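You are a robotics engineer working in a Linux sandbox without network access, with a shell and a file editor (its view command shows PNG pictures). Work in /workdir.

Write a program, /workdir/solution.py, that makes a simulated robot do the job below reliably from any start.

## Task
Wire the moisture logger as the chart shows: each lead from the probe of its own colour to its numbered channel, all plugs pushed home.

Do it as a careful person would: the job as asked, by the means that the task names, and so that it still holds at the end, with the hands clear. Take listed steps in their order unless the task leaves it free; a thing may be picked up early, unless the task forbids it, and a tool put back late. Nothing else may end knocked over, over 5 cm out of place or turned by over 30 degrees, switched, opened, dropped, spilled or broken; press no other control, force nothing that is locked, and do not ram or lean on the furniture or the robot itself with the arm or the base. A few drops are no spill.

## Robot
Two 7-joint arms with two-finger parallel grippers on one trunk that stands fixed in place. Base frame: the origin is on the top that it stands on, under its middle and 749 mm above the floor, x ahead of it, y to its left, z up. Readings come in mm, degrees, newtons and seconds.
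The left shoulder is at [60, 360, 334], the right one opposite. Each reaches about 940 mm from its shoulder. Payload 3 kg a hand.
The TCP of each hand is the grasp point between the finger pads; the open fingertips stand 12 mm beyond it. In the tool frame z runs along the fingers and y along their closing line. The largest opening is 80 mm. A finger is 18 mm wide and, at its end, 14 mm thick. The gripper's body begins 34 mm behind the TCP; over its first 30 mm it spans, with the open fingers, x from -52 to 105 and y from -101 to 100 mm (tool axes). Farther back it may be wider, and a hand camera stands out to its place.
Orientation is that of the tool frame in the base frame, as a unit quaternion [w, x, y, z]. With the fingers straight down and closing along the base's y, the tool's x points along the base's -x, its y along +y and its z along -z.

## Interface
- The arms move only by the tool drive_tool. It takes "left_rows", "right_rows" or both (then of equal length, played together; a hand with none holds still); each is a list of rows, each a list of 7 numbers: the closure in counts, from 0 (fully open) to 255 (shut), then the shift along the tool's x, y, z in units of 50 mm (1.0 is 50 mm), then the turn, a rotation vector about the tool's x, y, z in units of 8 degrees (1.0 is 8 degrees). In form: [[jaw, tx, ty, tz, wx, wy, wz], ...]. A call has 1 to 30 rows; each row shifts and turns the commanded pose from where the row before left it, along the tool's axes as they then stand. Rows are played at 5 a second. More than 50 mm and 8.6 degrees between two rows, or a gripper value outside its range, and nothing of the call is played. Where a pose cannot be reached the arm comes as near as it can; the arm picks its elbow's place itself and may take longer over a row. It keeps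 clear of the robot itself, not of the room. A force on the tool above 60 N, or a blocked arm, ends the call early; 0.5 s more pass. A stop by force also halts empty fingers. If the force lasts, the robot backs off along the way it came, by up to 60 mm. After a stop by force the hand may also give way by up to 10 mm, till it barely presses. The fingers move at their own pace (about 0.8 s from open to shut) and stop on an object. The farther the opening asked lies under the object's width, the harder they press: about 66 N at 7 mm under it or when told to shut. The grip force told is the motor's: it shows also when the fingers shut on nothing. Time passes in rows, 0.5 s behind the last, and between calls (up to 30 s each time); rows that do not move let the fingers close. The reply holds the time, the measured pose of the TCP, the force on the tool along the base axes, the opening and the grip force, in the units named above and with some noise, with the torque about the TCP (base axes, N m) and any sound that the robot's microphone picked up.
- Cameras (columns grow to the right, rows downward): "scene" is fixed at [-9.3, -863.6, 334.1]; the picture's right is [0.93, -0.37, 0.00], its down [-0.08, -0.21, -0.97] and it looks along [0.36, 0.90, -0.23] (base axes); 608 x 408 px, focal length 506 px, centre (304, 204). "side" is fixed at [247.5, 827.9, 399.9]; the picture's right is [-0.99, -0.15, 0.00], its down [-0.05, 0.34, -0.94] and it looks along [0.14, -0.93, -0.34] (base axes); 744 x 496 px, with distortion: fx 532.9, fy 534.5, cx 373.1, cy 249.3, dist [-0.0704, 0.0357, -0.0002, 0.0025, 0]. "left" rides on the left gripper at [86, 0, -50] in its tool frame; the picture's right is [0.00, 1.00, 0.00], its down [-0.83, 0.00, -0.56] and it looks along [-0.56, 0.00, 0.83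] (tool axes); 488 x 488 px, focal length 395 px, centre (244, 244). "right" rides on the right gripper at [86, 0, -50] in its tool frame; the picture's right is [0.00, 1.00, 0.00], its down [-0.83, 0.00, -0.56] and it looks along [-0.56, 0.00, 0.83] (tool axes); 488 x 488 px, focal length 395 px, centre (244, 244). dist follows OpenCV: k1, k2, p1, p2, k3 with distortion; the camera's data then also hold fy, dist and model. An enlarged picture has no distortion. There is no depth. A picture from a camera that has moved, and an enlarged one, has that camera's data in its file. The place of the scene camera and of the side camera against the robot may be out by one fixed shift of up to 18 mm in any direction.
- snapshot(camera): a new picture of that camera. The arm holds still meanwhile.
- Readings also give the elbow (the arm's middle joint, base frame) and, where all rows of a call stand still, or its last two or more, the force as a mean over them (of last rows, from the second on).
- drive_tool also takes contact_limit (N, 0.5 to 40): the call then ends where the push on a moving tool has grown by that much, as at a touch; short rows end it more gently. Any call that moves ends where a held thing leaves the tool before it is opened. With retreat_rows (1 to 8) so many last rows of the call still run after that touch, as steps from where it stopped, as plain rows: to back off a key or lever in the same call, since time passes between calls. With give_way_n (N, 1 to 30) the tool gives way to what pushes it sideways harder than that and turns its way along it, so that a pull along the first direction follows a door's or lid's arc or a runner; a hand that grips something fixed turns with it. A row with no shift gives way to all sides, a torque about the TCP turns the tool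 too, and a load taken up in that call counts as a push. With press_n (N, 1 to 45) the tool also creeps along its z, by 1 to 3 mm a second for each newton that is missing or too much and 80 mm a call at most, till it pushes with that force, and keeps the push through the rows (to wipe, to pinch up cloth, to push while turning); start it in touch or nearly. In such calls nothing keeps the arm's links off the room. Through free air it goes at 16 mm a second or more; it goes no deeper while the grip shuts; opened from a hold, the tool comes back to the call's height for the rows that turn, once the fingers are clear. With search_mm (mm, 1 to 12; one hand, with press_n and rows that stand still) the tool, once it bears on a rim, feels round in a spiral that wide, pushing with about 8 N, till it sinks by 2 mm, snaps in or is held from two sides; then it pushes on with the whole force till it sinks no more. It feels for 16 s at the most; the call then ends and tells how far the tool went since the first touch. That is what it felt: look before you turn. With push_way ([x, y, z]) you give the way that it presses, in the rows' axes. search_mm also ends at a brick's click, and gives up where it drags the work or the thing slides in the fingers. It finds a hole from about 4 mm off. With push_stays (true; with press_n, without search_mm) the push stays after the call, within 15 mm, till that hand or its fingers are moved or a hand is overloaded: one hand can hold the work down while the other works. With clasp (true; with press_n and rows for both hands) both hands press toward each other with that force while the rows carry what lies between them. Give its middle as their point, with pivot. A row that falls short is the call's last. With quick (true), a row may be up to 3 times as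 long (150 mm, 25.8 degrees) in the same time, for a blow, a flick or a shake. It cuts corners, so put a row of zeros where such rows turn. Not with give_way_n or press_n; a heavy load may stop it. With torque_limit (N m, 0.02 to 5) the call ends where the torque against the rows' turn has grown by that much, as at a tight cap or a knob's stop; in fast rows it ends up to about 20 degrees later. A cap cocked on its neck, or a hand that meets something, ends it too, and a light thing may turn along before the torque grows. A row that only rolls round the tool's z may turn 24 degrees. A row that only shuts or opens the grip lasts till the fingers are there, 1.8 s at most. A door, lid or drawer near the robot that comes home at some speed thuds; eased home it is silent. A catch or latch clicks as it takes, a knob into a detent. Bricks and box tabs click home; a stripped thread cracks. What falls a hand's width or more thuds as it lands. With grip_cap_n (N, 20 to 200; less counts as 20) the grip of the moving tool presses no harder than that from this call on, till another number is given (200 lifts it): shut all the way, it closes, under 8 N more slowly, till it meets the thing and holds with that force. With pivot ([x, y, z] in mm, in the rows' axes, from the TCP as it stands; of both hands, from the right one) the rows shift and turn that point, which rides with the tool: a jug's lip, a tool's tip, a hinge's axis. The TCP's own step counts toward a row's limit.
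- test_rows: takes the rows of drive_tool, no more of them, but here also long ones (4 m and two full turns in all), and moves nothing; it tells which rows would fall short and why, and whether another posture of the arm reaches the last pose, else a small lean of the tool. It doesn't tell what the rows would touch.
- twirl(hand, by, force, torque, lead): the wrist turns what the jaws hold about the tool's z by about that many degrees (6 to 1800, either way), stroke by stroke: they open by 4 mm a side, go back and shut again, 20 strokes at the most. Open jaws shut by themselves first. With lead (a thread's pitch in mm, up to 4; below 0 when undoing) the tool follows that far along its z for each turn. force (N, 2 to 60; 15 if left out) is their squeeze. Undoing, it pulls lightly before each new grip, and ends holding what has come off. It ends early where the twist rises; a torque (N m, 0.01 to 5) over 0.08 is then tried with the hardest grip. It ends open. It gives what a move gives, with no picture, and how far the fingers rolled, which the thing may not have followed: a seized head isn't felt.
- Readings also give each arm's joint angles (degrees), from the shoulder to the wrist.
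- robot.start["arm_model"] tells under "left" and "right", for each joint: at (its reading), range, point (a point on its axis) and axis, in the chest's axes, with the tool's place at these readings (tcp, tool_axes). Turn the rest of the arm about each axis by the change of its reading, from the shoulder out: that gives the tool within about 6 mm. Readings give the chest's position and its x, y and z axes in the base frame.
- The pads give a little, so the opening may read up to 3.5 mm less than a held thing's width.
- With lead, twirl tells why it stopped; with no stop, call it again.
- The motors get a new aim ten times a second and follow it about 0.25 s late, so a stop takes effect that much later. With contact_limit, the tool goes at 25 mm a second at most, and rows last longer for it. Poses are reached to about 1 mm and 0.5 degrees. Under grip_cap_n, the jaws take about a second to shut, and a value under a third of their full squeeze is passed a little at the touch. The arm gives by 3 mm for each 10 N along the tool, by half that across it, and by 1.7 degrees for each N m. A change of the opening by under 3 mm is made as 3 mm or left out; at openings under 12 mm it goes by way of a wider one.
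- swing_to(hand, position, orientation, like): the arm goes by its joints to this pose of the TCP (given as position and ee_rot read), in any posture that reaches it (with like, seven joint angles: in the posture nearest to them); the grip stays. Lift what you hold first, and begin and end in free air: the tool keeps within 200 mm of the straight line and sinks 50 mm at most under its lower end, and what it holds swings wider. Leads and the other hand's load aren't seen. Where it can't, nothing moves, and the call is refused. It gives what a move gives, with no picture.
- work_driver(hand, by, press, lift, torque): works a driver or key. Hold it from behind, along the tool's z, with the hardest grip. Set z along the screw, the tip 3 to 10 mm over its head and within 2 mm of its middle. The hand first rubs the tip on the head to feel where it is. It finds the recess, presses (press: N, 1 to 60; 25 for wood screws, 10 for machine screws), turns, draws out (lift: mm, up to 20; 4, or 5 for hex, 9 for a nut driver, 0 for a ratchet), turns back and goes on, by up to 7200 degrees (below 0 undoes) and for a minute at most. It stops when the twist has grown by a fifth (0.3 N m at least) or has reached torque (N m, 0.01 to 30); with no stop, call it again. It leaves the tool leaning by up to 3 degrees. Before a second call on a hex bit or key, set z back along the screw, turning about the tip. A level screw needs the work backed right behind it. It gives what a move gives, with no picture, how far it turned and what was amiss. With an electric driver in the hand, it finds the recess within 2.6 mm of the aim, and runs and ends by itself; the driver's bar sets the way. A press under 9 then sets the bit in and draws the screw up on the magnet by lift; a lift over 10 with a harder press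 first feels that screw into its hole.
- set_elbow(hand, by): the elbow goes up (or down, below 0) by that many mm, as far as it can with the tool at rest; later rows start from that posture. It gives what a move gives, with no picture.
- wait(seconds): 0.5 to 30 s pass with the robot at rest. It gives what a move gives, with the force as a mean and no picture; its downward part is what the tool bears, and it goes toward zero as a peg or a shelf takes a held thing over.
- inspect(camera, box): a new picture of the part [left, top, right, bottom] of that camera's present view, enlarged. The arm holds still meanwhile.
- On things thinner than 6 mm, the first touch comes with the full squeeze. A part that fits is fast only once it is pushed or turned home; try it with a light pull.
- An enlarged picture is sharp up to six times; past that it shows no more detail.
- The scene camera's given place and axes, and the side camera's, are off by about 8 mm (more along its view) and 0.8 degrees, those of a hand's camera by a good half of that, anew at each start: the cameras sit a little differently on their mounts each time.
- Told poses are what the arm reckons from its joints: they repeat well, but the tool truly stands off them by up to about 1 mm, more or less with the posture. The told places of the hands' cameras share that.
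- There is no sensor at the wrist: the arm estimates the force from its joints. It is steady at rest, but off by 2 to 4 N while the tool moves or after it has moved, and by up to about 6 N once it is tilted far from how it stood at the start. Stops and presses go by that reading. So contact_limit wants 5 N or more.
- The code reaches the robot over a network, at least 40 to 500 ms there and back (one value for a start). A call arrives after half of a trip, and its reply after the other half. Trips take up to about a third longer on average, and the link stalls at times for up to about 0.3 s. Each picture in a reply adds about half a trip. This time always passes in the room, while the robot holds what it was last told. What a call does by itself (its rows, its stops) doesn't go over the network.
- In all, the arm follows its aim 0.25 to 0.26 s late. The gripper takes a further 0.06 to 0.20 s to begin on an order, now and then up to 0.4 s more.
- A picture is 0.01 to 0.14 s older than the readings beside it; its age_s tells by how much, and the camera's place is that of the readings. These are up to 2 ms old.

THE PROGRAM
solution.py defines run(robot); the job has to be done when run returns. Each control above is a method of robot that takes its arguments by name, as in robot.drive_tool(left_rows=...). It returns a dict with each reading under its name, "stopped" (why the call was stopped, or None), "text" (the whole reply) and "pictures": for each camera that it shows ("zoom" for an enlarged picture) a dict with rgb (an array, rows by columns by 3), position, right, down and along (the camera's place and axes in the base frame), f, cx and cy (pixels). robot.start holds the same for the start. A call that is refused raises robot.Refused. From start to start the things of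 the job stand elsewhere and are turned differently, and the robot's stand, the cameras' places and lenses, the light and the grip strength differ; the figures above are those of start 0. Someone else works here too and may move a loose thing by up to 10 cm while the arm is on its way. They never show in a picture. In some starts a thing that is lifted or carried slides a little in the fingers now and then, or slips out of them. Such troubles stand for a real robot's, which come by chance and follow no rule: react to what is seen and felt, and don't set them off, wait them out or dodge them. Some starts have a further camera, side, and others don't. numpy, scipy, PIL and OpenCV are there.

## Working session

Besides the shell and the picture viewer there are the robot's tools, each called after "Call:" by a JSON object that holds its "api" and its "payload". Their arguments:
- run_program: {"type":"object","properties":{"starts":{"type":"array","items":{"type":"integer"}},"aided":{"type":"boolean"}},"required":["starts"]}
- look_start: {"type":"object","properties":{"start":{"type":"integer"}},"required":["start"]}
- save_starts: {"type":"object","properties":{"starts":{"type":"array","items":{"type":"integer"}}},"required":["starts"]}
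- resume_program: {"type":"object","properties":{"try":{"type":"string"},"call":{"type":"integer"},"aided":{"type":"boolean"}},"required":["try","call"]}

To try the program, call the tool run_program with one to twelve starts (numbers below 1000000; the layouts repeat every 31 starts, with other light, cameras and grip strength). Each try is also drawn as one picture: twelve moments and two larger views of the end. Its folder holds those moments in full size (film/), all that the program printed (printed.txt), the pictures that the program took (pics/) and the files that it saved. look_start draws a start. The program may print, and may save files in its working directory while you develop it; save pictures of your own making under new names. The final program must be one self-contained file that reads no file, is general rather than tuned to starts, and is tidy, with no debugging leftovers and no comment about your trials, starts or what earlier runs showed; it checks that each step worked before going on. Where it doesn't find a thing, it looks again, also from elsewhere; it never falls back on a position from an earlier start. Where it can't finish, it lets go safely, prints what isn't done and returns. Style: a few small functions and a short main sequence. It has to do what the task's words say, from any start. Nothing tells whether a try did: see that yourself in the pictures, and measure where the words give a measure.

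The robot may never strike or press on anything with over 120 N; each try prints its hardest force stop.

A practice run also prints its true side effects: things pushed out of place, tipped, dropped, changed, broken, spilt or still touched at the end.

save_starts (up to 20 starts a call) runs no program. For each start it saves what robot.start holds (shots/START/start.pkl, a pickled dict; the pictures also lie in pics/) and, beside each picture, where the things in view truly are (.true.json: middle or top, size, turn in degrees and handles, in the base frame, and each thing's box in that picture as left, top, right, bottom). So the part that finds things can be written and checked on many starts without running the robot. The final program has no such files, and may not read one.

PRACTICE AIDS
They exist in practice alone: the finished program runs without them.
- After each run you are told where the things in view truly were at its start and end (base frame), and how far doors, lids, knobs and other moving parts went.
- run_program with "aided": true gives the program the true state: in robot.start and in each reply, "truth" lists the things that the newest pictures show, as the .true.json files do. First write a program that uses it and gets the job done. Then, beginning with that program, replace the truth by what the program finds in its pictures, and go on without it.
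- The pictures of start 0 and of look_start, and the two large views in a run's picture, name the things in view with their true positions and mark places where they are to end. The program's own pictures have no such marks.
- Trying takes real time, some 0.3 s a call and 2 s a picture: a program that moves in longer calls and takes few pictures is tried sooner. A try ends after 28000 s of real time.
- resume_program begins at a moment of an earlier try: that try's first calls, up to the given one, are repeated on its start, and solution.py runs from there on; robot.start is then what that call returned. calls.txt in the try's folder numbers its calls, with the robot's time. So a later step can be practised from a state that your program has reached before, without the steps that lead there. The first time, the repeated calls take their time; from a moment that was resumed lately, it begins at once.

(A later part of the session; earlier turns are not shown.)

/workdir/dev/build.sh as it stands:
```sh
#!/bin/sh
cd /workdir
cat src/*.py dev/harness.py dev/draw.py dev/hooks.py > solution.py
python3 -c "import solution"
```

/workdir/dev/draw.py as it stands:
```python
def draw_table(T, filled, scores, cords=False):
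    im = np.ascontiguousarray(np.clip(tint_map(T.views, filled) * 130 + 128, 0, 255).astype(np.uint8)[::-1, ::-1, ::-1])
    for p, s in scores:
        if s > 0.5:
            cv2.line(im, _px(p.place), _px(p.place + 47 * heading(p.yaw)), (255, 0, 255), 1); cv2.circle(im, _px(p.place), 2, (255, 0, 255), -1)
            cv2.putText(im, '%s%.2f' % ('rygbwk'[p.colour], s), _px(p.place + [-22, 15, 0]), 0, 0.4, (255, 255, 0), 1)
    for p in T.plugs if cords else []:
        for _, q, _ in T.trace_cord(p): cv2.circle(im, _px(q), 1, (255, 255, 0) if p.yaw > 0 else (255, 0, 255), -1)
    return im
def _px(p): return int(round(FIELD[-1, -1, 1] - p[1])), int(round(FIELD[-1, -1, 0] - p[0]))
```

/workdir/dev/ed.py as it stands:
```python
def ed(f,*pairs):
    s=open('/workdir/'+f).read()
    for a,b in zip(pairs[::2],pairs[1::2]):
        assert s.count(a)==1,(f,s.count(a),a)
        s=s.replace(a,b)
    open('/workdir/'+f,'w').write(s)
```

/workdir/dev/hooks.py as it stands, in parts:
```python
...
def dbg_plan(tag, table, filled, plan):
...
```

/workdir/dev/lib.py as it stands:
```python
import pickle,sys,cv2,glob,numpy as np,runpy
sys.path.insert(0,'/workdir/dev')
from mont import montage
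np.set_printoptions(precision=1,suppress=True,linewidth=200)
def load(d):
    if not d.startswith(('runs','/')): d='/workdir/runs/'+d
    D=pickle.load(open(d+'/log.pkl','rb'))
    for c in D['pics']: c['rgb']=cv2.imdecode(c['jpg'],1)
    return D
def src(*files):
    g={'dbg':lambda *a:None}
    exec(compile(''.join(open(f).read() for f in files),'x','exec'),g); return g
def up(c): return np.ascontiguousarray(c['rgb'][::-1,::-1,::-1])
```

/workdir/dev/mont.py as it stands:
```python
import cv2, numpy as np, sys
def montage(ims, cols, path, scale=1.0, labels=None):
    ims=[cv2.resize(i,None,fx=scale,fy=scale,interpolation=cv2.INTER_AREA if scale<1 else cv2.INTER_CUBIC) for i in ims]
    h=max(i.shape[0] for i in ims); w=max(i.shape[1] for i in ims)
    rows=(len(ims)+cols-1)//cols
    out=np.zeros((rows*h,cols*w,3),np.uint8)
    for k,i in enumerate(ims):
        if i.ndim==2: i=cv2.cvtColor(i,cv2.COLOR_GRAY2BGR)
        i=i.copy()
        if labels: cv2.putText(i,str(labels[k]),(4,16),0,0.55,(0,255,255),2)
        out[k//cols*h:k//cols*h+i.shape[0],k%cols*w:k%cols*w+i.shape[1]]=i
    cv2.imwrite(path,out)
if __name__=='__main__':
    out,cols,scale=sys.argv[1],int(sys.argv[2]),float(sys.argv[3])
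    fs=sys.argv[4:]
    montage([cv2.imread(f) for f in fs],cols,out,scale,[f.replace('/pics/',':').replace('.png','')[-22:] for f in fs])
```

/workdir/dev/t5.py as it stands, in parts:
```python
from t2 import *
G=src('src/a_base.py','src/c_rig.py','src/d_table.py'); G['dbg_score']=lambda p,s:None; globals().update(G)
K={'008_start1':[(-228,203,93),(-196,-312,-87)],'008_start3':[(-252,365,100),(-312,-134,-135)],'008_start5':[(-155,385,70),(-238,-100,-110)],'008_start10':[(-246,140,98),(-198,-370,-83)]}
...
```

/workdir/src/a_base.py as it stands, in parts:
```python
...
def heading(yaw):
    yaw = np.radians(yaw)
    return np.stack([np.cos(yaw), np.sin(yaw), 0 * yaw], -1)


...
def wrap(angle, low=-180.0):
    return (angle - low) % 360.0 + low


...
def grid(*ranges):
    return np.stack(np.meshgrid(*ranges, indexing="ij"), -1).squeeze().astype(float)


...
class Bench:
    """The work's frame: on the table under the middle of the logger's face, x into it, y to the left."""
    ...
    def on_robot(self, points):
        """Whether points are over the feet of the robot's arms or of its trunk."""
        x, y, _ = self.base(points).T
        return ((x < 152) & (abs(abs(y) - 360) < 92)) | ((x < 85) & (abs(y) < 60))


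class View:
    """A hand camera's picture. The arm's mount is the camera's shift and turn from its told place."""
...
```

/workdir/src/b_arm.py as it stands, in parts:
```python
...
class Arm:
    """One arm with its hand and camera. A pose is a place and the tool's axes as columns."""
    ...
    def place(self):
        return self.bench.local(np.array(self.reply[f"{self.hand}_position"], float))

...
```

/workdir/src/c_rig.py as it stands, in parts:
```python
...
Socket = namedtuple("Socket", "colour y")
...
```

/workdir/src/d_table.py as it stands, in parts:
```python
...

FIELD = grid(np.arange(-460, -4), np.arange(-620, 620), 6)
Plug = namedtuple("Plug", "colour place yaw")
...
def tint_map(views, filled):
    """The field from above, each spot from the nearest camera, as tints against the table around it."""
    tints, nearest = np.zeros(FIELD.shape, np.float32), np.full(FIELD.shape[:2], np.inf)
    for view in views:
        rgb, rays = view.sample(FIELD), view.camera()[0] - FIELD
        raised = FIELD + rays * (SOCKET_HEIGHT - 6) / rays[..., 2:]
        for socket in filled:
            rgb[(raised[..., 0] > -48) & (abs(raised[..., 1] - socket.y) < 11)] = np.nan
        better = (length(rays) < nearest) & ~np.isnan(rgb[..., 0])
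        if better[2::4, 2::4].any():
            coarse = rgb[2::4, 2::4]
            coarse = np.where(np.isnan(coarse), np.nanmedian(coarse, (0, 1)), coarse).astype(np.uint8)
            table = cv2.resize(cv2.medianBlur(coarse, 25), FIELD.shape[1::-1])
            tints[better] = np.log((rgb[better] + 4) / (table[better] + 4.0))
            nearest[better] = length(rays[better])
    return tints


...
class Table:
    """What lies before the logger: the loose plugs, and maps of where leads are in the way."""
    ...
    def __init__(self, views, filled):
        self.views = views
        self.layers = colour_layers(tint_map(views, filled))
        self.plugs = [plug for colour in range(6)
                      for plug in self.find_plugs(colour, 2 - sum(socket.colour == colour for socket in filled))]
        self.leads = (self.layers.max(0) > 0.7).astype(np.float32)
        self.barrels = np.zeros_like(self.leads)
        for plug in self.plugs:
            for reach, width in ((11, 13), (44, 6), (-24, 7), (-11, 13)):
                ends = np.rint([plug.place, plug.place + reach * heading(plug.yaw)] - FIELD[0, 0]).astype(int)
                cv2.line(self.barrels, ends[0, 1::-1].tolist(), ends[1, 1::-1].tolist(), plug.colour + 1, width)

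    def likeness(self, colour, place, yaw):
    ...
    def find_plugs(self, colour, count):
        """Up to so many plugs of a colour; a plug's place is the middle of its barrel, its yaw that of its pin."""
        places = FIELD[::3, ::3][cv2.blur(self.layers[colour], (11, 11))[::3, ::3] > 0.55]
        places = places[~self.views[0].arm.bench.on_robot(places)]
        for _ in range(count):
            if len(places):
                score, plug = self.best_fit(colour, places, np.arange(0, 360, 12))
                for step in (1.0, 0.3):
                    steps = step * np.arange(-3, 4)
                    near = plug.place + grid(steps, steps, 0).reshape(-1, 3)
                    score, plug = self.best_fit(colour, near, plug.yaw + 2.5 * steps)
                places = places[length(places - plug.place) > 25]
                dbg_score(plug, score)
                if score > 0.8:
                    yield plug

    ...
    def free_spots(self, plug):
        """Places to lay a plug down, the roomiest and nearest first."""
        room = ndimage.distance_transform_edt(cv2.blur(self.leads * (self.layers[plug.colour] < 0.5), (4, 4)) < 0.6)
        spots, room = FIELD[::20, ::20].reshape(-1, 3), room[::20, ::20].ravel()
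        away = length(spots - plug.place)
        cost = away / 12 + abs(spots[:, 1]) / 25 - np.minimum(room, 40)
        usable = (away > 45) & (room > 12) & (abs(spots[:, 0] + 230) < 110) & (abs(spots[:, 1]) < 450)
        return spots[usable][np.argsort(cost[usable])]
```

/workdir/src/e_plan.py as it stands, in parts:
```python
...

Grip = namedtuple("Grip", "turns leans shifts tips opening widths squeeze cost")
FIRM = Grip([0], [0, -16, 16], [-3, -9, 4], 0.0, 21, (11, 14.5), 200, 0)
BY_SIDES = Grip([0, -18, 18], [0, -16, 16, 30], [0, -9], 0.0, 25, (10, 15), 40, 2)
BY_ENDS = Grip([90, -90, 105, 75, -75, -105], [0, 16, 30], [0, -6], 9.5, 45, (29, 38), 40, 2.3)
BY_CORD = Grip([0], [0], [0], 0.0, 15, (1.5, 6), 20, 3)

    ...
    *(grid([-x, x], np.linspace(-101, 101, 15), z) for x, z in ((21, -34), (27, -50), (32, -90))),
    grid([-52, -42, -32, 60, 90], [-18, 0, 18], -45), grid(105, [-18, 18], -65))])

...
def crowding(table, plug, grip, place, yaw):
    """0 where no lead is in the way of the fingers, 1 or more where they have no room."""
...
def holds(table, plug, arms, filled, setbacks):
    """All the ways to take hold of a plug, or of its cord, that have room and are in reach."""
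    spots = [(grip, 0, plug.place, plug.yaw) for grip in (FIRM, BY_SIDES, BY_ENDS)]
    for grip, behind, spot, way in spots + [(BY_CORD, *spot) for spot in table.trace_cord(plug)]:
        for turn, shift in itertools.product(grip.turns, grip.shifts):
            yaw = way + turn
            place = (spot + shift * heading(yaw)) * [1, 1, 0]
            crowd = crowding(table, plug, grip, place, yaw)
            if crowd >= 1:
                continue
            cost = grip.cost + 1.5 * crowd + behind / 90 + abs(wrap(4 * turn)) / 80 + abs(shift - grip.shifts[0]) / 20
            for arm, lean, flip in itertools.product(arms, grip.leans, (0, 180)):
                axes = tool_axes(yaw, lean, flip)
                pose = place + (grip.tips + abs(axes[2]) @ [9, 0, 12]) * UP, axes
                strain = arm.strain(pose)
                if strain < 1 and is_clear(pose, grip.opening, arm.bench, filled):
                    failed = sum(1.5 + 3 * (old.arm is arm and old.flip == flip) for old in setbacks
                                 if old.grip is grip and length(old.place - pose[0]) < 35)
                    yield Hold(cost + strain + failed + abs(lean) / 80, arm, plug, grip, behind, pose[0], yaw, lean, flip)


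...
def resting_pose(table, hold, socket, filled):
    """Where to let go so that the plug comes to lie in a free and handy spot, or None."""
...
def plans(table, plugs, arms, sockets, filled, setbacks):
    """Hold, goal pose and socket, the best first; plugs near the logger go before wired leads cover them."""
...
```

View /workdir/v/a.png

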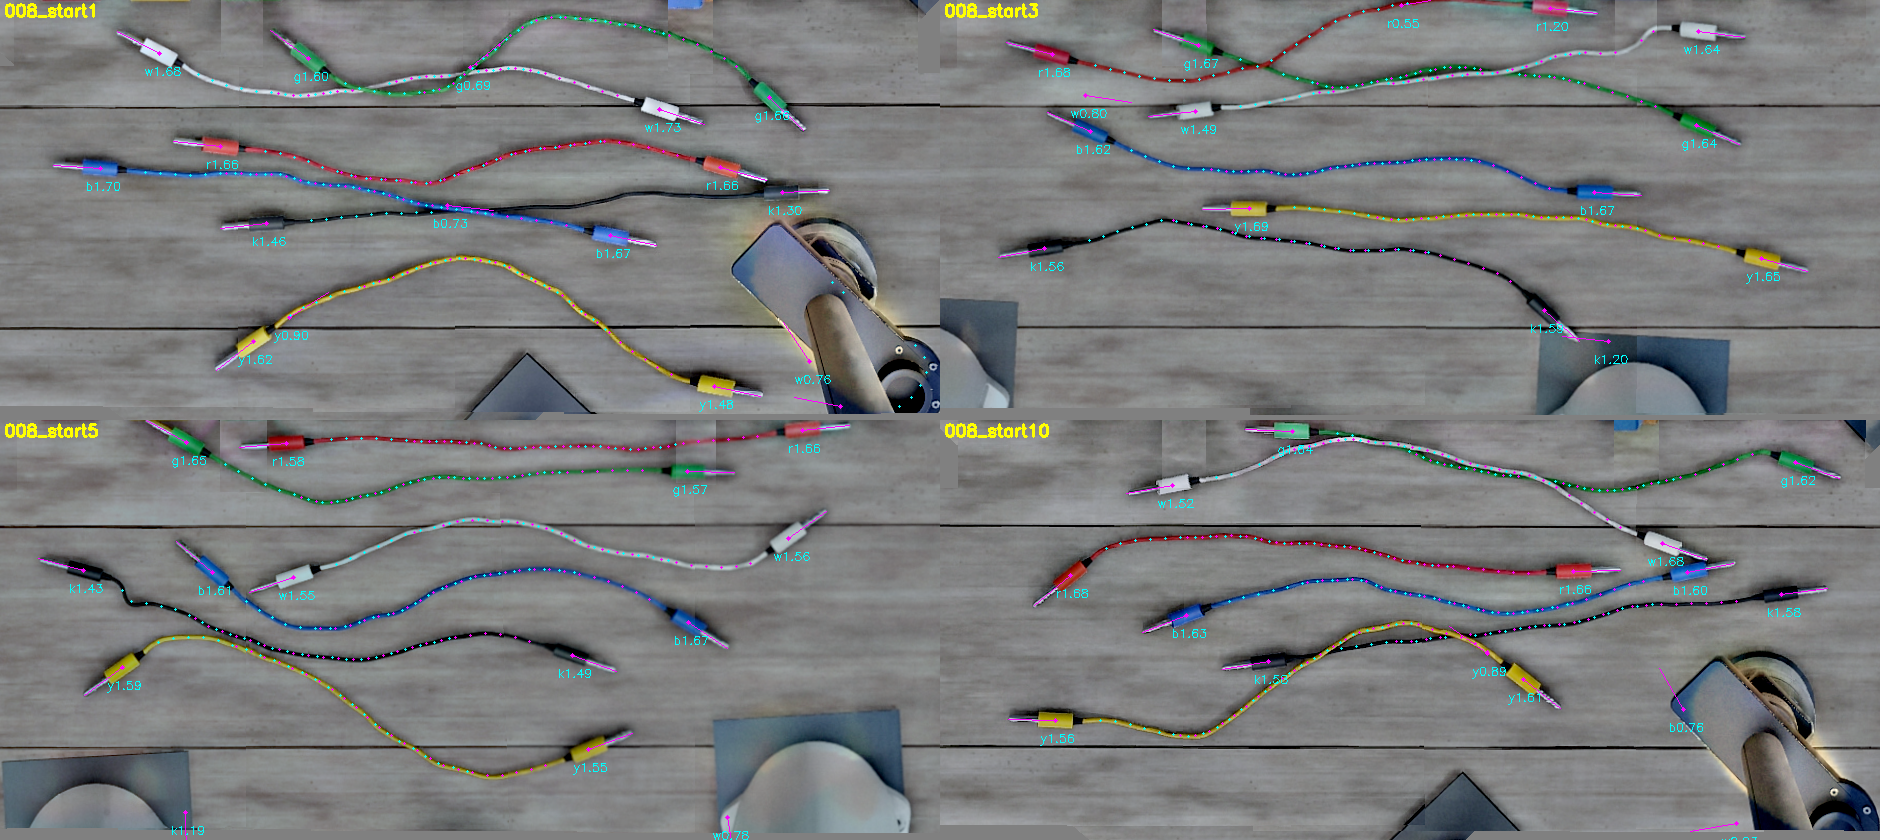

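```bash
cd /workdir && python3 - <<'E'
import sys; sys.path.insert(0,'dev')
from ed import ed
ed('src/d_table.py','''        self.barrels = np.zeros_like(self.leads)
        for plug in self.plugs:
            for reach, width in ((11, 13), (44, 6), (-24, 7), (-11, 13)):
                ends = np.rint([plug.place, plug.place + reach * heading(plug.yaw)] - FIELD[0, 0]).astype(int)
                cv2.line(self.barrels, ends[0, 1::-1].tolist(), ends[1, 1::-1].tolist(), plug.colour + 1, width)
''','''        self.other_plugs = np.zeros_like(self.layers)
        for plug, colour in itertools.product(self.plugs, range(6)):
            for stretch, width in (([-11, 11], 13), ([-24, 44], 6)):
                ends = np.rint(plug.place + np.outer(stretch, heading(plug.yaw)) - FIELD[0, 0]).astype(int)
                if colour != plug.colour:
                    cv2.line(self.other_plugs[colour], *ends[:, 1::-1].tolist(), 1, width)
''',"score > 0.8","score > 1.0")
ed('src/a_base.py',"(x < 152) & (abs(abs(y) - 360) < 92)","(x < 162) & (abs(abs(y) - 360) < 98)")
E
cat > dev/t6.py <<'E'
from lib import *
import time
from types import SimpleNamespace as NS
G=src(*sorted(glob.glob('src/*.py')),'dev/harness.py','dev/draw.py','dev/hooks.py'); G['SPY']=NS(n=0,t=0); G['dbg']=print; globals().update(G)
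def setup(d):
    D=load(d); b=Bench(*D['bench']); robot=NS(start=pickle.load(open('shots/0/start.pkl','rb')))
    arms=[Arm(robot,h,b) for h in('left','right')]; arms[0].other,arms[1].other=arms[1],arms[0]
    for a in arms: a.mount=D['mounts'][a.hand]
    return D,arms,[View(c,arms[c['cam']=='right']) for c in D['pics']]
SOCKETS=[Socket(c,y) for c,y in enumerate((400,310,220,-220,-310,-400))]+[Socket(c,y) for c,y in enumerate((72,-24,-72,120,24,-120))]
if __name__=='__main__':
  import os
  for d in sys.argv[1:]:
    D,arms,V=setup(d); T=Table([v for v in V if v.picture['tag'] in('top','first')],[]); t=time.time(); os.chdir('/tmp')
    next(plans(T,T.plugs,arms,SOCKETS,{},[])); print(d,time.time()-t)
    for p in T.plugs: dbg_plan('',T,[],next(plans(T,[p],arms,SOCKETS,{},[]),None))
    os.chdir('/workdir')
E
dev/build.sh; python3 dev/t6.py 008_start1 008_start3 008_start5
```

```text
008_start1 0.4892268180847168
 0 12 red (-151,249,84) BY_ENDS  left lean 0 flip 180 cost 2.3 -> (-140,140) sock 400
 0 12 red (-172,-252,-106) FIRM  left lean 16 flip 0 cost 0.7 -> (-20,72) sock 72
 0 12 yellow (-346,216,127) FIRM  left lean -16 flip 0 cost 2.2 -> (-13,310) sock 310
 0 12 yellow (-391,-245,-103) BY_ENDS  right lean 16 flip 180 cost 2.5 -> (-280,-100) sock -24
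 0 12 green (-102,-300,-134) BY_ENDS  left lean 16 flip 180 cost 2.5 -> (-140,60) sock -72
 0 12 green (-63,162,53) BY_ENDS  left lean 30 flip 0 cost 3.0 -> (-143,105) sock 220
 0 12 blue (-173,369,86) FIRM  left lean 16 flip 0 cost 0.9 -> (-26,120) sock 120
 0 12 blue (-240,-141,-102) FIRM  right lean 16 flip 180 cost 0.2 -> (-20,-220) sock -220
 0 12 white (-58,310,62) BY_ENDS  left lean 30 flip 0 cost 2.7 -> (-140,100) sock 24
 0 12 white (-114,-190,-109) FIRM  left lean 0 flip 0 cost 0.2 -> (-20,-310) sock -310
 0 12 black (-228,203,95) FIRM  left lean 16 flip 0 cost 0.8 -> (-20,-120) sock -120
 0 12 None
008_start3 0.5134022235870361
 0 12 red (-58,358,75) BY_ENDS  right lean 0 flip 180 cost 2.3 -> (-140,400) sock 400
 0 12 None
 0 12 yellow (-263,-352,-106) BY_ENDS  right lean 30 flip 0 cost 3.5 -> (-240,-280) sock -24
 0 12 yellow (-212,160,91) FIRM  right lean 0 flip 0 cost 0.0 -> (-20,310) sock 310
 0 12 green (-48,212,71) BY_ENDS  right lean 16 flip 180 cost 2.5 -> (-140,120) sock 220
 0 12 green (-130,-287,-114) FIRM  right lean 16 flip 180 cost 0.9 -> (-20,-72) sock -72
 0 12 blue (-197,-185,-94) BY_ENDS  left lean 0 flip 0 cost 2.4 -> (-140,-140) sock -220
 0 12 blue (-136,319,66) FIRM  right lean 16 flip 0 cost 0.2 -> (-20,120) sock 120
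 0 12 white (-115,215,97) FIRM  left lean 16 flip 180 cost 0.4 -> (-20,24) sock 24
 0 12 white (-36,-288,-97) BY_ENDS  right lean 16 flip 0 cost 3.0 -> (-140,-380) sock -310
 0 12 black (-315,-135,-132) BY_CORD 45 left lean 0 flip 0 cost 3.5 -> (-271,54) sock -400
 0 12 black (-252,365,101) FIRM  right lean 16 flip 0 cost 0.2 -> (-20,-120) sock -120
008_start5 0.5511951446533203
 0 12 None
 0 12 red (-28,183,95) BY_ENDS  right lean 16 flip 0 cost 2.5 -> (-260,0) sock 400
 0 12 yellow (-335,-118,-70) FIRM  left lean 16 flip 180 cost 1.5 -> (-26,-24) sock -24
 0 12 yellow (-252,348,126) BY_ENDS  right lean 0 flip 0 cost 2.4 -> (-260,260) sock 310
 0 12 green (-27,283,62) BY_ENDS  right lean 30 flip 180 cost 3.9 -> (-286,61) sock 220
 0 12 green (-57,-218,-93) BY_ENDS  left lean 0 flip 180 cost 2.4 -> (-200,-120) sock -72
 0 12 blue (-156,257,50) FIRM  right lean 16 flip 0 cost 0.2 -> (-20,120) sock 120
 0 12 blue (-208,-218,-123) FIRM  left lean 16 flip 0 cost 0.4 -> (-20,-220) sock -220
 0 12 white (-161,175,108) FIRM  right lean 16 flip 0 cost 0.2 -> (-20,24) sock 24
 0 12 white (-124,-318,-55) FIRM  left lean 16 flip 0 cost 0.6 -> (-26,-310) sock -310
 0 12 black (-240,-102,-110) FIRM  right lean 0 flip 180 cost 1.0 -> (-20,-400) sock -400
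 0 12 black (-155,386,75) FIRM  right lean 16 flip 0 cost 0.5 -> (-20,-120) sock -120
```

```bash
cd /workdir && python3 - <<'E'
import sys; sys.path.insert(0,'dev')
from ed import ed
ed('src/d_table.py',"np.arange(-460, -4)","np.arange(-460, 0)",'''        for socket in filled:
            rgb[''','''        rgb[(FIELD[..., 0] > -6) & (abs(FIELD[..., 1]) > 185)] = np.nan
        for socket in filled:
            rgb[''',"cost = away / 12 + abs(spots[:, 1]) / 25 - np.minimum(room, 40)","cost = away / 8 + abs(spots[:, 1]) / 30 - np.minimum(room, 34)",
"FIELD[::20, ::20].reshape(-1, 3), room[::20, ::20].ravel()","FIELD[::10, ::20].reshape(-1, 3), room[::10, ::20].ravel()")
from t6 import *
for d in ('008_start3','008_start5'):
    D,arms,V=setup(d); T=Table([v for v in V if v.picture['tag'] in('top','first')],[])
    p=max((p for p in T.plugs if p.colour==0),key=lambda p:p.place[0]); print(p,crowding(T,p,BY_ENDS,p.place,p.yaw+90))
    for h in holds(T,p,arms,{},[]): print(h.cost,h.arm.hand,h.behind,h.lean,h.flip,h.yaw,resting_pose(T,h,SOCKETS[6],{}) is not None)
E
```

```text
Plug(colour=0, place=array([ -12.3, -140. ,    6. ]), yaw=np.float64(-96.75)) 0.0
Plug(colour=0, place=array([ -15. , -332.7,    6. ]), yaw=np.float64(-84.0)) 0.0
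```

```bash
cd /workdir && python3 - <<'E'
import sys; sys.path.insert(0,'dev')
from ed import ed
ed('src/e_plan.py','"turns leans shifts','"turns skew leans shifts',"Grip([0], [0, -16, 16], [-3","Grip([0], 0, [0, -16, 16], [-3","Grip([0, -18, 18], [0, -16, 16, 30]","Grip([0, 180], 18, [0, 16, 34]",
"Grip([90, -90, 105, 75, -75, -105], [0, 16, 30]","Grip([90, -90], 18, [0, 18, 34]","Grip([0], [0], [0], 0.0","Grip([0], 0, [0], [0], 0.0",
"grid([-52, -42, -32, 60, 90], [-18, 0, 18], -45), grid(105, [-18, 18], -65))])","*(grid(x, [-18, 0, 18], z) for x, z in ((-52, -45), (-42, -45), (-32, -45), (50, -60), (74, -56), (95, -44))))])",
'''        for turn, shift in itertools.product(grip.turns, grip.shifts):
            yaw = way + turn
''','''        for turn, skew, shift in itertools.product(grip.turns, {0, grip.skew}, grip.shifts):
            skew = np.clip(wrap(-2 * (way + turn)) / 2, -skew, skew)
            yaw = way + turn + skew
''',"abs(wrap(4 * turn)) / 80","abs(skew) / 20")
E
dev/build.sh; python3 dev/t6.py 008_start3 008_start5 | grep "red\|green\|None"
```

```text
 0 12 None
 0 12 red (-58,358,75) BY_ENDS  right lean 0 flip 180 cost 2.3 -> (-130,400) sock 400
 0 12 green (-48,212,71) BY_ENDS  right lean 18 flip 180 cost 2.5 -> (-140,120) sock 220
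 0 12 green (-130,-287,-114) FIRM  right lean 16 flip 180 cost 0.9 -> (-20,-72) sock -72
 0 12 red (-28,183,95) BY_ENDS  right lean 18 flip 0 cost 2.5 -> (-130,220) sock 400
 0 12 red (-15,-333,-84) BY_ENDS  right lean 18 flip 0 cost 3.8 -> (-196,-80) sock 72
 0 12 green (-26,284,61) BY_ENDS  right lean 18 flip 180 cost 3.9 -> (-134,224) sock 220
 0 12 green (-57,-218,-93) BY_ENDS  left lean 0 flip 180 cost 2.4 -> (-200,-120) sock -72
```

Call:
{"api": "run_program", "payload": {"starts": [3,5], "aided": true}}

```text
start 3: the program ran to its end; ended at 4131 s after 2047 calls; force stops 2, the hardest at 60 N; side effects: none; picture: runs/011_start3/film.png
truly, at the start (base frame, mm): red lead middle [438.0, -6.0, 3.0]; red plug middle [411.0, 250.0, 6.0], turned -12.0 degrees; red plug middle [482.0, -264.0, 6.0], turned 176.0 degrees; yellow lead middle [266.0, -222.0, 2.0]; yellow plug middle [266.0, 45.0, 6.0], turned -178.0 degrees; yellow plug middle [242.0, -488.0, 6.0], turned -11.0 degrees; green lead middle [406.0, -157.0, 2.0]; green plug middle [429.0, 105.0, 6.0], turned 164.0 degrees; green plug middle [369.0, -417.0, 6.0], turned -20.0 degrees; blue lead middle [312.0, -54.0, 2.0]; blue plug middle [338.0, 208.0, 6.0], turned -21.0 degrees; blue plug middle [301.0, -317.0, 6.0], turned -180.0 degrees; white lead middle [412.0, -158.0, 2.0]; white plug middle [359.0, 104.0, 6.0], turned -170.0 degrees; white plug middle [466.0, -413.0, 6.0], turned -4.0 degrees; black lead middle [231.0, -17.0, 2.0]
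truly, at the end (base frame, mm): red lead middle [361.0, 131.0, 23.0]; red plug middle [459.0, 286.0, 47.0], turned 90.0 degrees; red plug middle [477.0, -42.0, 47.0], turned -88.0 degrees; yellow lead middle [373.0, 18.0, 22.0]; yellow plug middle [461.0, 196.0, 47.0], turned 68.0 degrees; yellow plug middle [482.0, -138.0, 47.0], turned 93.0 degrees; green lead middle [356.0, -52.0, 15.0]; green plug middle [469.0, 106.0, 47.0], turned 91.0 degrees; green plug middle [484.0, -186.0, 47.0], turned -96.0 degrees; blue lead middle [391.0, -167.0, 23.0]; blue plug middle [474.0, 6.0, 47.0], turned -83.0 degrees; blue plug middle [492.0, -333.0, 47.0], turned -87.0 degrees; white lead middle [379.0, -264.0, 18.0]; white plug middle [479.0, -90.0, 47.0], turned 90.0 degrees; white plug middle [497.0, -423.0, 47.0], turned 95.0 degrees; black lead middle [359.0, -115.0, 18.0]

start 5: the program ran to its end; ended at 2063 s after 962 calls; force stops 0; side effects: none; picture: runs/011_start5/film.png
truly, at the start (base frame, mm): red lead middle [448.0, -111.0, 1.0]; red plug middle [461.0, 156.0, 5.0], turned 1.0 degrees; red plug middle [445.0, -379.0, 5.0], turned -178.0 degrees; yellow lead middle [193.0, 95.0, 1.0]; yellow plug middle [242.0, 332.0, 5.0], turned -148.0 degrees; yellow plug middle [141.0, -147.0, 5.0], turned 20.0 degrees; green lead middle [417.0, 4.0, 1.0]; green plug middle [474.0, 255.0, 5.0], turned 147.0 degrees; green plug middle [409.0, -262.0, 5.0], turned -4.0 degrees; blue lead middle [298.0, -4.0, 1.0]; blue plug middle [346.0, 236.0, 5.0], turned 136.0 degrees; blue plug middle [253.0, -252.0, 5.0], turned -34.0 degrees; white lead middle [345.0, -103.0, 1.0]; white plug middle [325.0, 155.0, 5.0], turned 16.0 degrees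; white plug middle [343.0, -357.0, 5.0], turned -148.0 degrees; black lead middle [268.0, 124.0, 2.0]
truly, at the end (base frame, mm): red lead middle [396.0, 222.0, 28.0]; red plug middle [495.0, 362.0, 47.0], turned 87.0 degrees; red plug middle [476.0, 35.0, 47.0], turned -93.0 degrees; yellow lead middle [367.0, 116.0, 21.0]; yellow plug middle [490.0, 273.0, 47.0], turned 87.0 degrees; yellow plug middle [471.0, -61.0, 47.0], turned -95.0 degrees; green lead middle [364.0, 18.0, 17.0]; green plug middle [485.0, 183.0, 46.0], turned 78.0 degrees; green plug middle [468.0, -109.0, 47.0], turned -93.0 degrees; blue lead middle [358.0, -76.0, 19.0]; blue plug middle [479.0, 83.0, 47.0], turned 88.0 degrees; blue plug middle [460.0, -257.0, 47.0], turned -93.0 degrees; white lead middle [349.0, -175.0, 19.0]; white plug middle [474.0, -13.0, 46.0], turned -93.0 degrees; white plug middle [455.0, -347.0, 47.0], turned -93.0 degrees; black lead middle [352.0, -256.0, 26.0]
```

```bash
cd /workdir && cat > dev/log.sh <<'E'
#!/bin/sh
# compact log: one line per action
grep -v "\] plan.*sock" /workdir/runs/$1/out.txt | sed -E 's/^\[[0-9]+ [0-9]+s p[0-9]+\]   /@/; s/ +/ /g; s/\[ /[/g; s/ \]/]/g; s/ close//; s/lean //; s/flip //; s/cost //; s/BY_//' | tr '\n' '~' | sed 's/~@/ /g' | tr '~' '\n'
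E
chmod +x dev/log.sh; dev/log.sh 011_start5
```

```text
[33 48s p6] left 5 [-0.8 -4.1 7.1 0. 0.4 -0.1] [479. -37.8 -1.1] -3.5
[67 101s p13] right 10 [1.4 -0.3 -8. -0.1 -0.2 0.] [479.3 -37.9 -1.1] -3.4
[75 112s p15] chart 0.07523646153194907 0.4159697474321078
[75 112s p15] [('red', 401), ('yellow', 310), ('green', 220), ('blue', -220), ('white', -310), ('black', -400), ('red', 72), ('yellow', -24), ('green', -72), ('blue', 120), ('white', 24), ('black', -120)]
[92 146s p19] 0 7 red (-28,182,95) ENDS right 18 0 2.5 -> (-130,220) sock 401 took [-0.7 0.8 -0.5] 32.8 laid True [0.7 -1.1 0.2] 32.8
[120 211s p25] 0 10 green (-57,-219,-93) ENDS left 0 180 2.4 -> (-190,-80) sock -72 took [-0.5 0.3 1.4] 32.8 laid True [0.5 0.7 -0.2] 32.8
[148 278s p31] 0 9 green (-26,280,92) ENDS right 18 0 2.6 -> (-150,320) sock 220 took [-0.1 -0.4 0.2] 32.8 laid True [0.2 0.7 0.2] 32.8
[175 338s p37] 0 12 green (-146,318,109) FIRM right 16 0 0.2 -> (-20,220) sock 220 took [-0.2 0.6 -0.3] 12.7 pushed [-20.9 -0.2 2.1] False 12.7 laid True [-0.1 0.2 2.1] 12.7
[209 424s p45] 0 12 red (-18,-281,-80) ENDS left 34 180 4.0 -> (-176,-320) sock 72 NOT READY
[212 430s p45] 0 12 red (-18,-281,-80) ENDS left 18 0 4.0 -> (-176,-320) sock 72 NOT READY
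[214 436s p45] 0 12 red (-18,-281,-80) ENDS left 18 180 4.0 -> (-175,-324) sock 72 NOT READY
[231 470s p49] 0 12 blue (-157,258,49) FIRM right 16 0 0.2 -> (-20,120) sock 120 took [-0.5 0.6 -0.1] 12.4 pushed [0.7 0.5 0.2] True 12.4
[261 541s p56] 1 11 green (-124,287,124) FIRM right 16 0 0.7 -> (-20,220) sock 220 took [0.3 0. -0.2] 12.4 pushed [-1.1 0.8 0.4] True 12.4
[291 602s p63] 2 10 white (-122,-318,-55) FIRM left 16 0 0.8 -> (-26,-310) sock -310 took [0.2 -0.2 0.] 12.6 pushed [1. -0.4 0.2] True 12.6
[320 661s p70] 3 7 black (-156,385,72) FIRM right 16 0 0.5 -> (-20,-120) sock -120 took [-0.2 -0.2 -0.2] 12.4 pushed [1.3 -0.2 0.2] True 12.4
[349 750s p77] 4 8 red (-127,221,96) FIRM left 16 180 1.7 -> (-20,401) sock 401 took [0.8 0.3 6.1] 12.2 pushed [0.2 -0.1 -0.1] True 12.2
[386 828s p84] 5 5 green (-230,-144,-116) FIRM left 16 0 0.2 -> (-20,-72) sock -72 took [-0. -0.6 0.] 12.6 pushed [2.3 -0.2 1.3] True 12.6
[415 892s p91] 6 4 red (-100,-32,-72) ENDS left 18 180 2.5 -> (-230,60) sock 72 took [0.1 0.1 0.6] 0.0
[440 934s p96] 6 5 yellow (-252,346,127) FIRM right 16 0 0.5 -> (-26,310) sock 310 took [0.3 -0.1 -0.3] 12.6 pushed [-2. 0.5 0.3] True 12.6
[469 1001s p103] 7 5 blue (-208,-219,-127) FIRM left 16 0 0.3 -> (-20,-220) sock -220 took [0.6 -0.4 -0.3] 12.6 pushed [-1.1 0.2 0.6] True 12.6
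[499 1069s p110] 8 3 white (-168,133,86) FIRM right 16 0 0.7 -> (-20,24) sock 24 took [-0.3 -0.2 -0.2] 12.7 laid True [-1.5 -1.3 1.3] 12.7
[528 1132s p116] 8 4 red (-90,-31,-88) ENDS left 0 0 3.8 -> (-210,60) sock 72 took [0. -0.1 1.3] 32.9 laid True [-0.2 1. 0.1] 32.9
[556 1197s p122] 8 4 red (-211,59,-58) FIRM right 16 180 0.2 -> (-20,72) sock 72 took [0.7 -0.3 -0.3] 12.6 pushed [0.3 0.5 0.4] True 12.6
[587 1265s p129] 9 3 white (-179,130,88) ENDS right 0 0 2.4 -> (-210,80) sock 24 took [0.5 -0.4 1.1] 32.8 laid True [-0. 0.2 -0.1] 32.8
[615 1324s p135] 9 3 white (-212,83,52) FIRM right 16 0 0.2 -> (-20,24) sock 24 took [0.3 0.1 -0.1] 12.7 pushed [0.3 0.4 0.4] True 12.7
[645 1386s p142] 10 2 black (-272,-160,-66) SIDES left 0 0 2.0 -> (-230,-60) sock -400 took [-0.4 -0. 0.1] 12.7 laid True [0.4 0.1 0.5] 12.8
[672 1448s p148] 10 2 black (-246,-77,-50) FIRM right 16 180 0.9 -> (-20,-400) sock -400 NOT READY
[675 1453s p148] 10 2 black (-246,-77,-50) FIRM right 0 180 0.9 -> (-20,-400) sock -400 NOT READY
[677 1455s p148] 10 2 black (-246,-77,-50) FIRM right 0 0 1.0 -> (-20,-400) sock -400 NOT READY
[693 1480s p152] 10 2 black (-246,-78,-49) SIDES left 0 0 2.0 -> (-220,-40) sock -400 took [-0.3 -0.1 0.1] 12.8 laid True [0.8 0. 0.1] 12.8
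[718 1529s p158] 10 1 black (-237,-59,-43) SIDES left 0 0 2.0 -> (-210,-20) sock -400 took [-0.8 -0.2 -0.2] 13.0 laid True [0.3 0.5 1.5] 13.0
[745 1586s p164] 10 2 black (-229,-42,-43) FIRM right 0 180 0.6 -> (-20,-400) sock -400 NOT READY
[748 1592s p164] 10 2 black (-229,-42,-43) FIRM right 16 180 0.7 -> (-20,-400) sock -400 NOT READY
[750 1594s p164] 10 2 black (-229,-42,-43) FIRM right -16 0 0.8 -> (-20,-400) sock -400 took [-0.3 0. -0.3] 12.7 pushed [3.4 -0.2 0.1] True 12.7
[779 1668s p171] 11 1 yellow (-322,-58,-109) ENDS left 0 180 2.3 -> (-310,0) sock -24 took [0.4 -0.3 1.2] 32.8 laid False [-12.5 -57.1 2.9] 0.0
[805 1712s p177] 11 1 yellow (-324,-49,-114) ENDS left 0 0 3.8 -> (-280,-20) sock -24 took [-0.2 -0.3 1.2] 32.8 laid True [0.2 0.1 0.3] 32.8
[832 1768s p183] 11 1 yellow (-281,-22,-74) FIRM right 16 180 0.5 -> (-20,-24) sock -24 took [0.2 -0.3 -0.3] 12.4 pushed [0.7 0.3 0.2] True 12.4
[853 1825s p186] check 120.0 True [0.2 0. -0.2] False
[861 1841s p186] check 221.0 True [-0. 0.2 0.5] False
[869 1856s p186] check -120.0 True [0.2 0.3 -0.5] False
[877 1873s p186] check 311.0 True [-0.4 -0. -0.4] False
[885 1894s p186] check 73.0 True [0.3 0. 0.7] False
[893 1912s p186] check 24.0 True [0.6 -0.3 -0.2] False
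[901 1928s p186] check -400.0 True [0.1 -0.2 -0.2] False
[909 1946s p186] check -24.0 True [0.3 0.1 0.6] False
[918 1969s p186] check -310.0 True [0.5 0. 0.7] False
[926 1991s p186] check 401.0 True [0.6 0. -0.4] False
[934 2011s p186] check -72.0 True [-0. 0.1 0.2] False
[942 2026s p186] check -220.0 True [-1.1 0.2 -0.6] False
[960 2057s p189] END [(red,[-8,400,48]),(yel,[-8,311,48]),(gre,[-7,221,47]),(blu,[-7,121,48]),(red,[-8,73,48]),(whi,[-7,25,47]),(yel,[-7,-24,48]),(gre,[-7,-72,48]),(blu,[-6,-220,48]),(whi,[-6,-310,48])]
real 1874 s, cpu 51 s
```

```bash
cd /workdir && cat > dev/end.py <<'E'
from lib import *
ims=[];lab=[]
for d in sys.argv[2:]:
    for c in load(d)['pics']:
        if c['tag']=='end': ims.append(up(c)[60:400]); lab.append(d)
montage(ims,3 if len(ims)<=12 else 6,'v/b.png',float(sys.argv[1]),lab)
E
python3 dev/end.py 1 011_start3 011_start5
```

```text
(no output)
```

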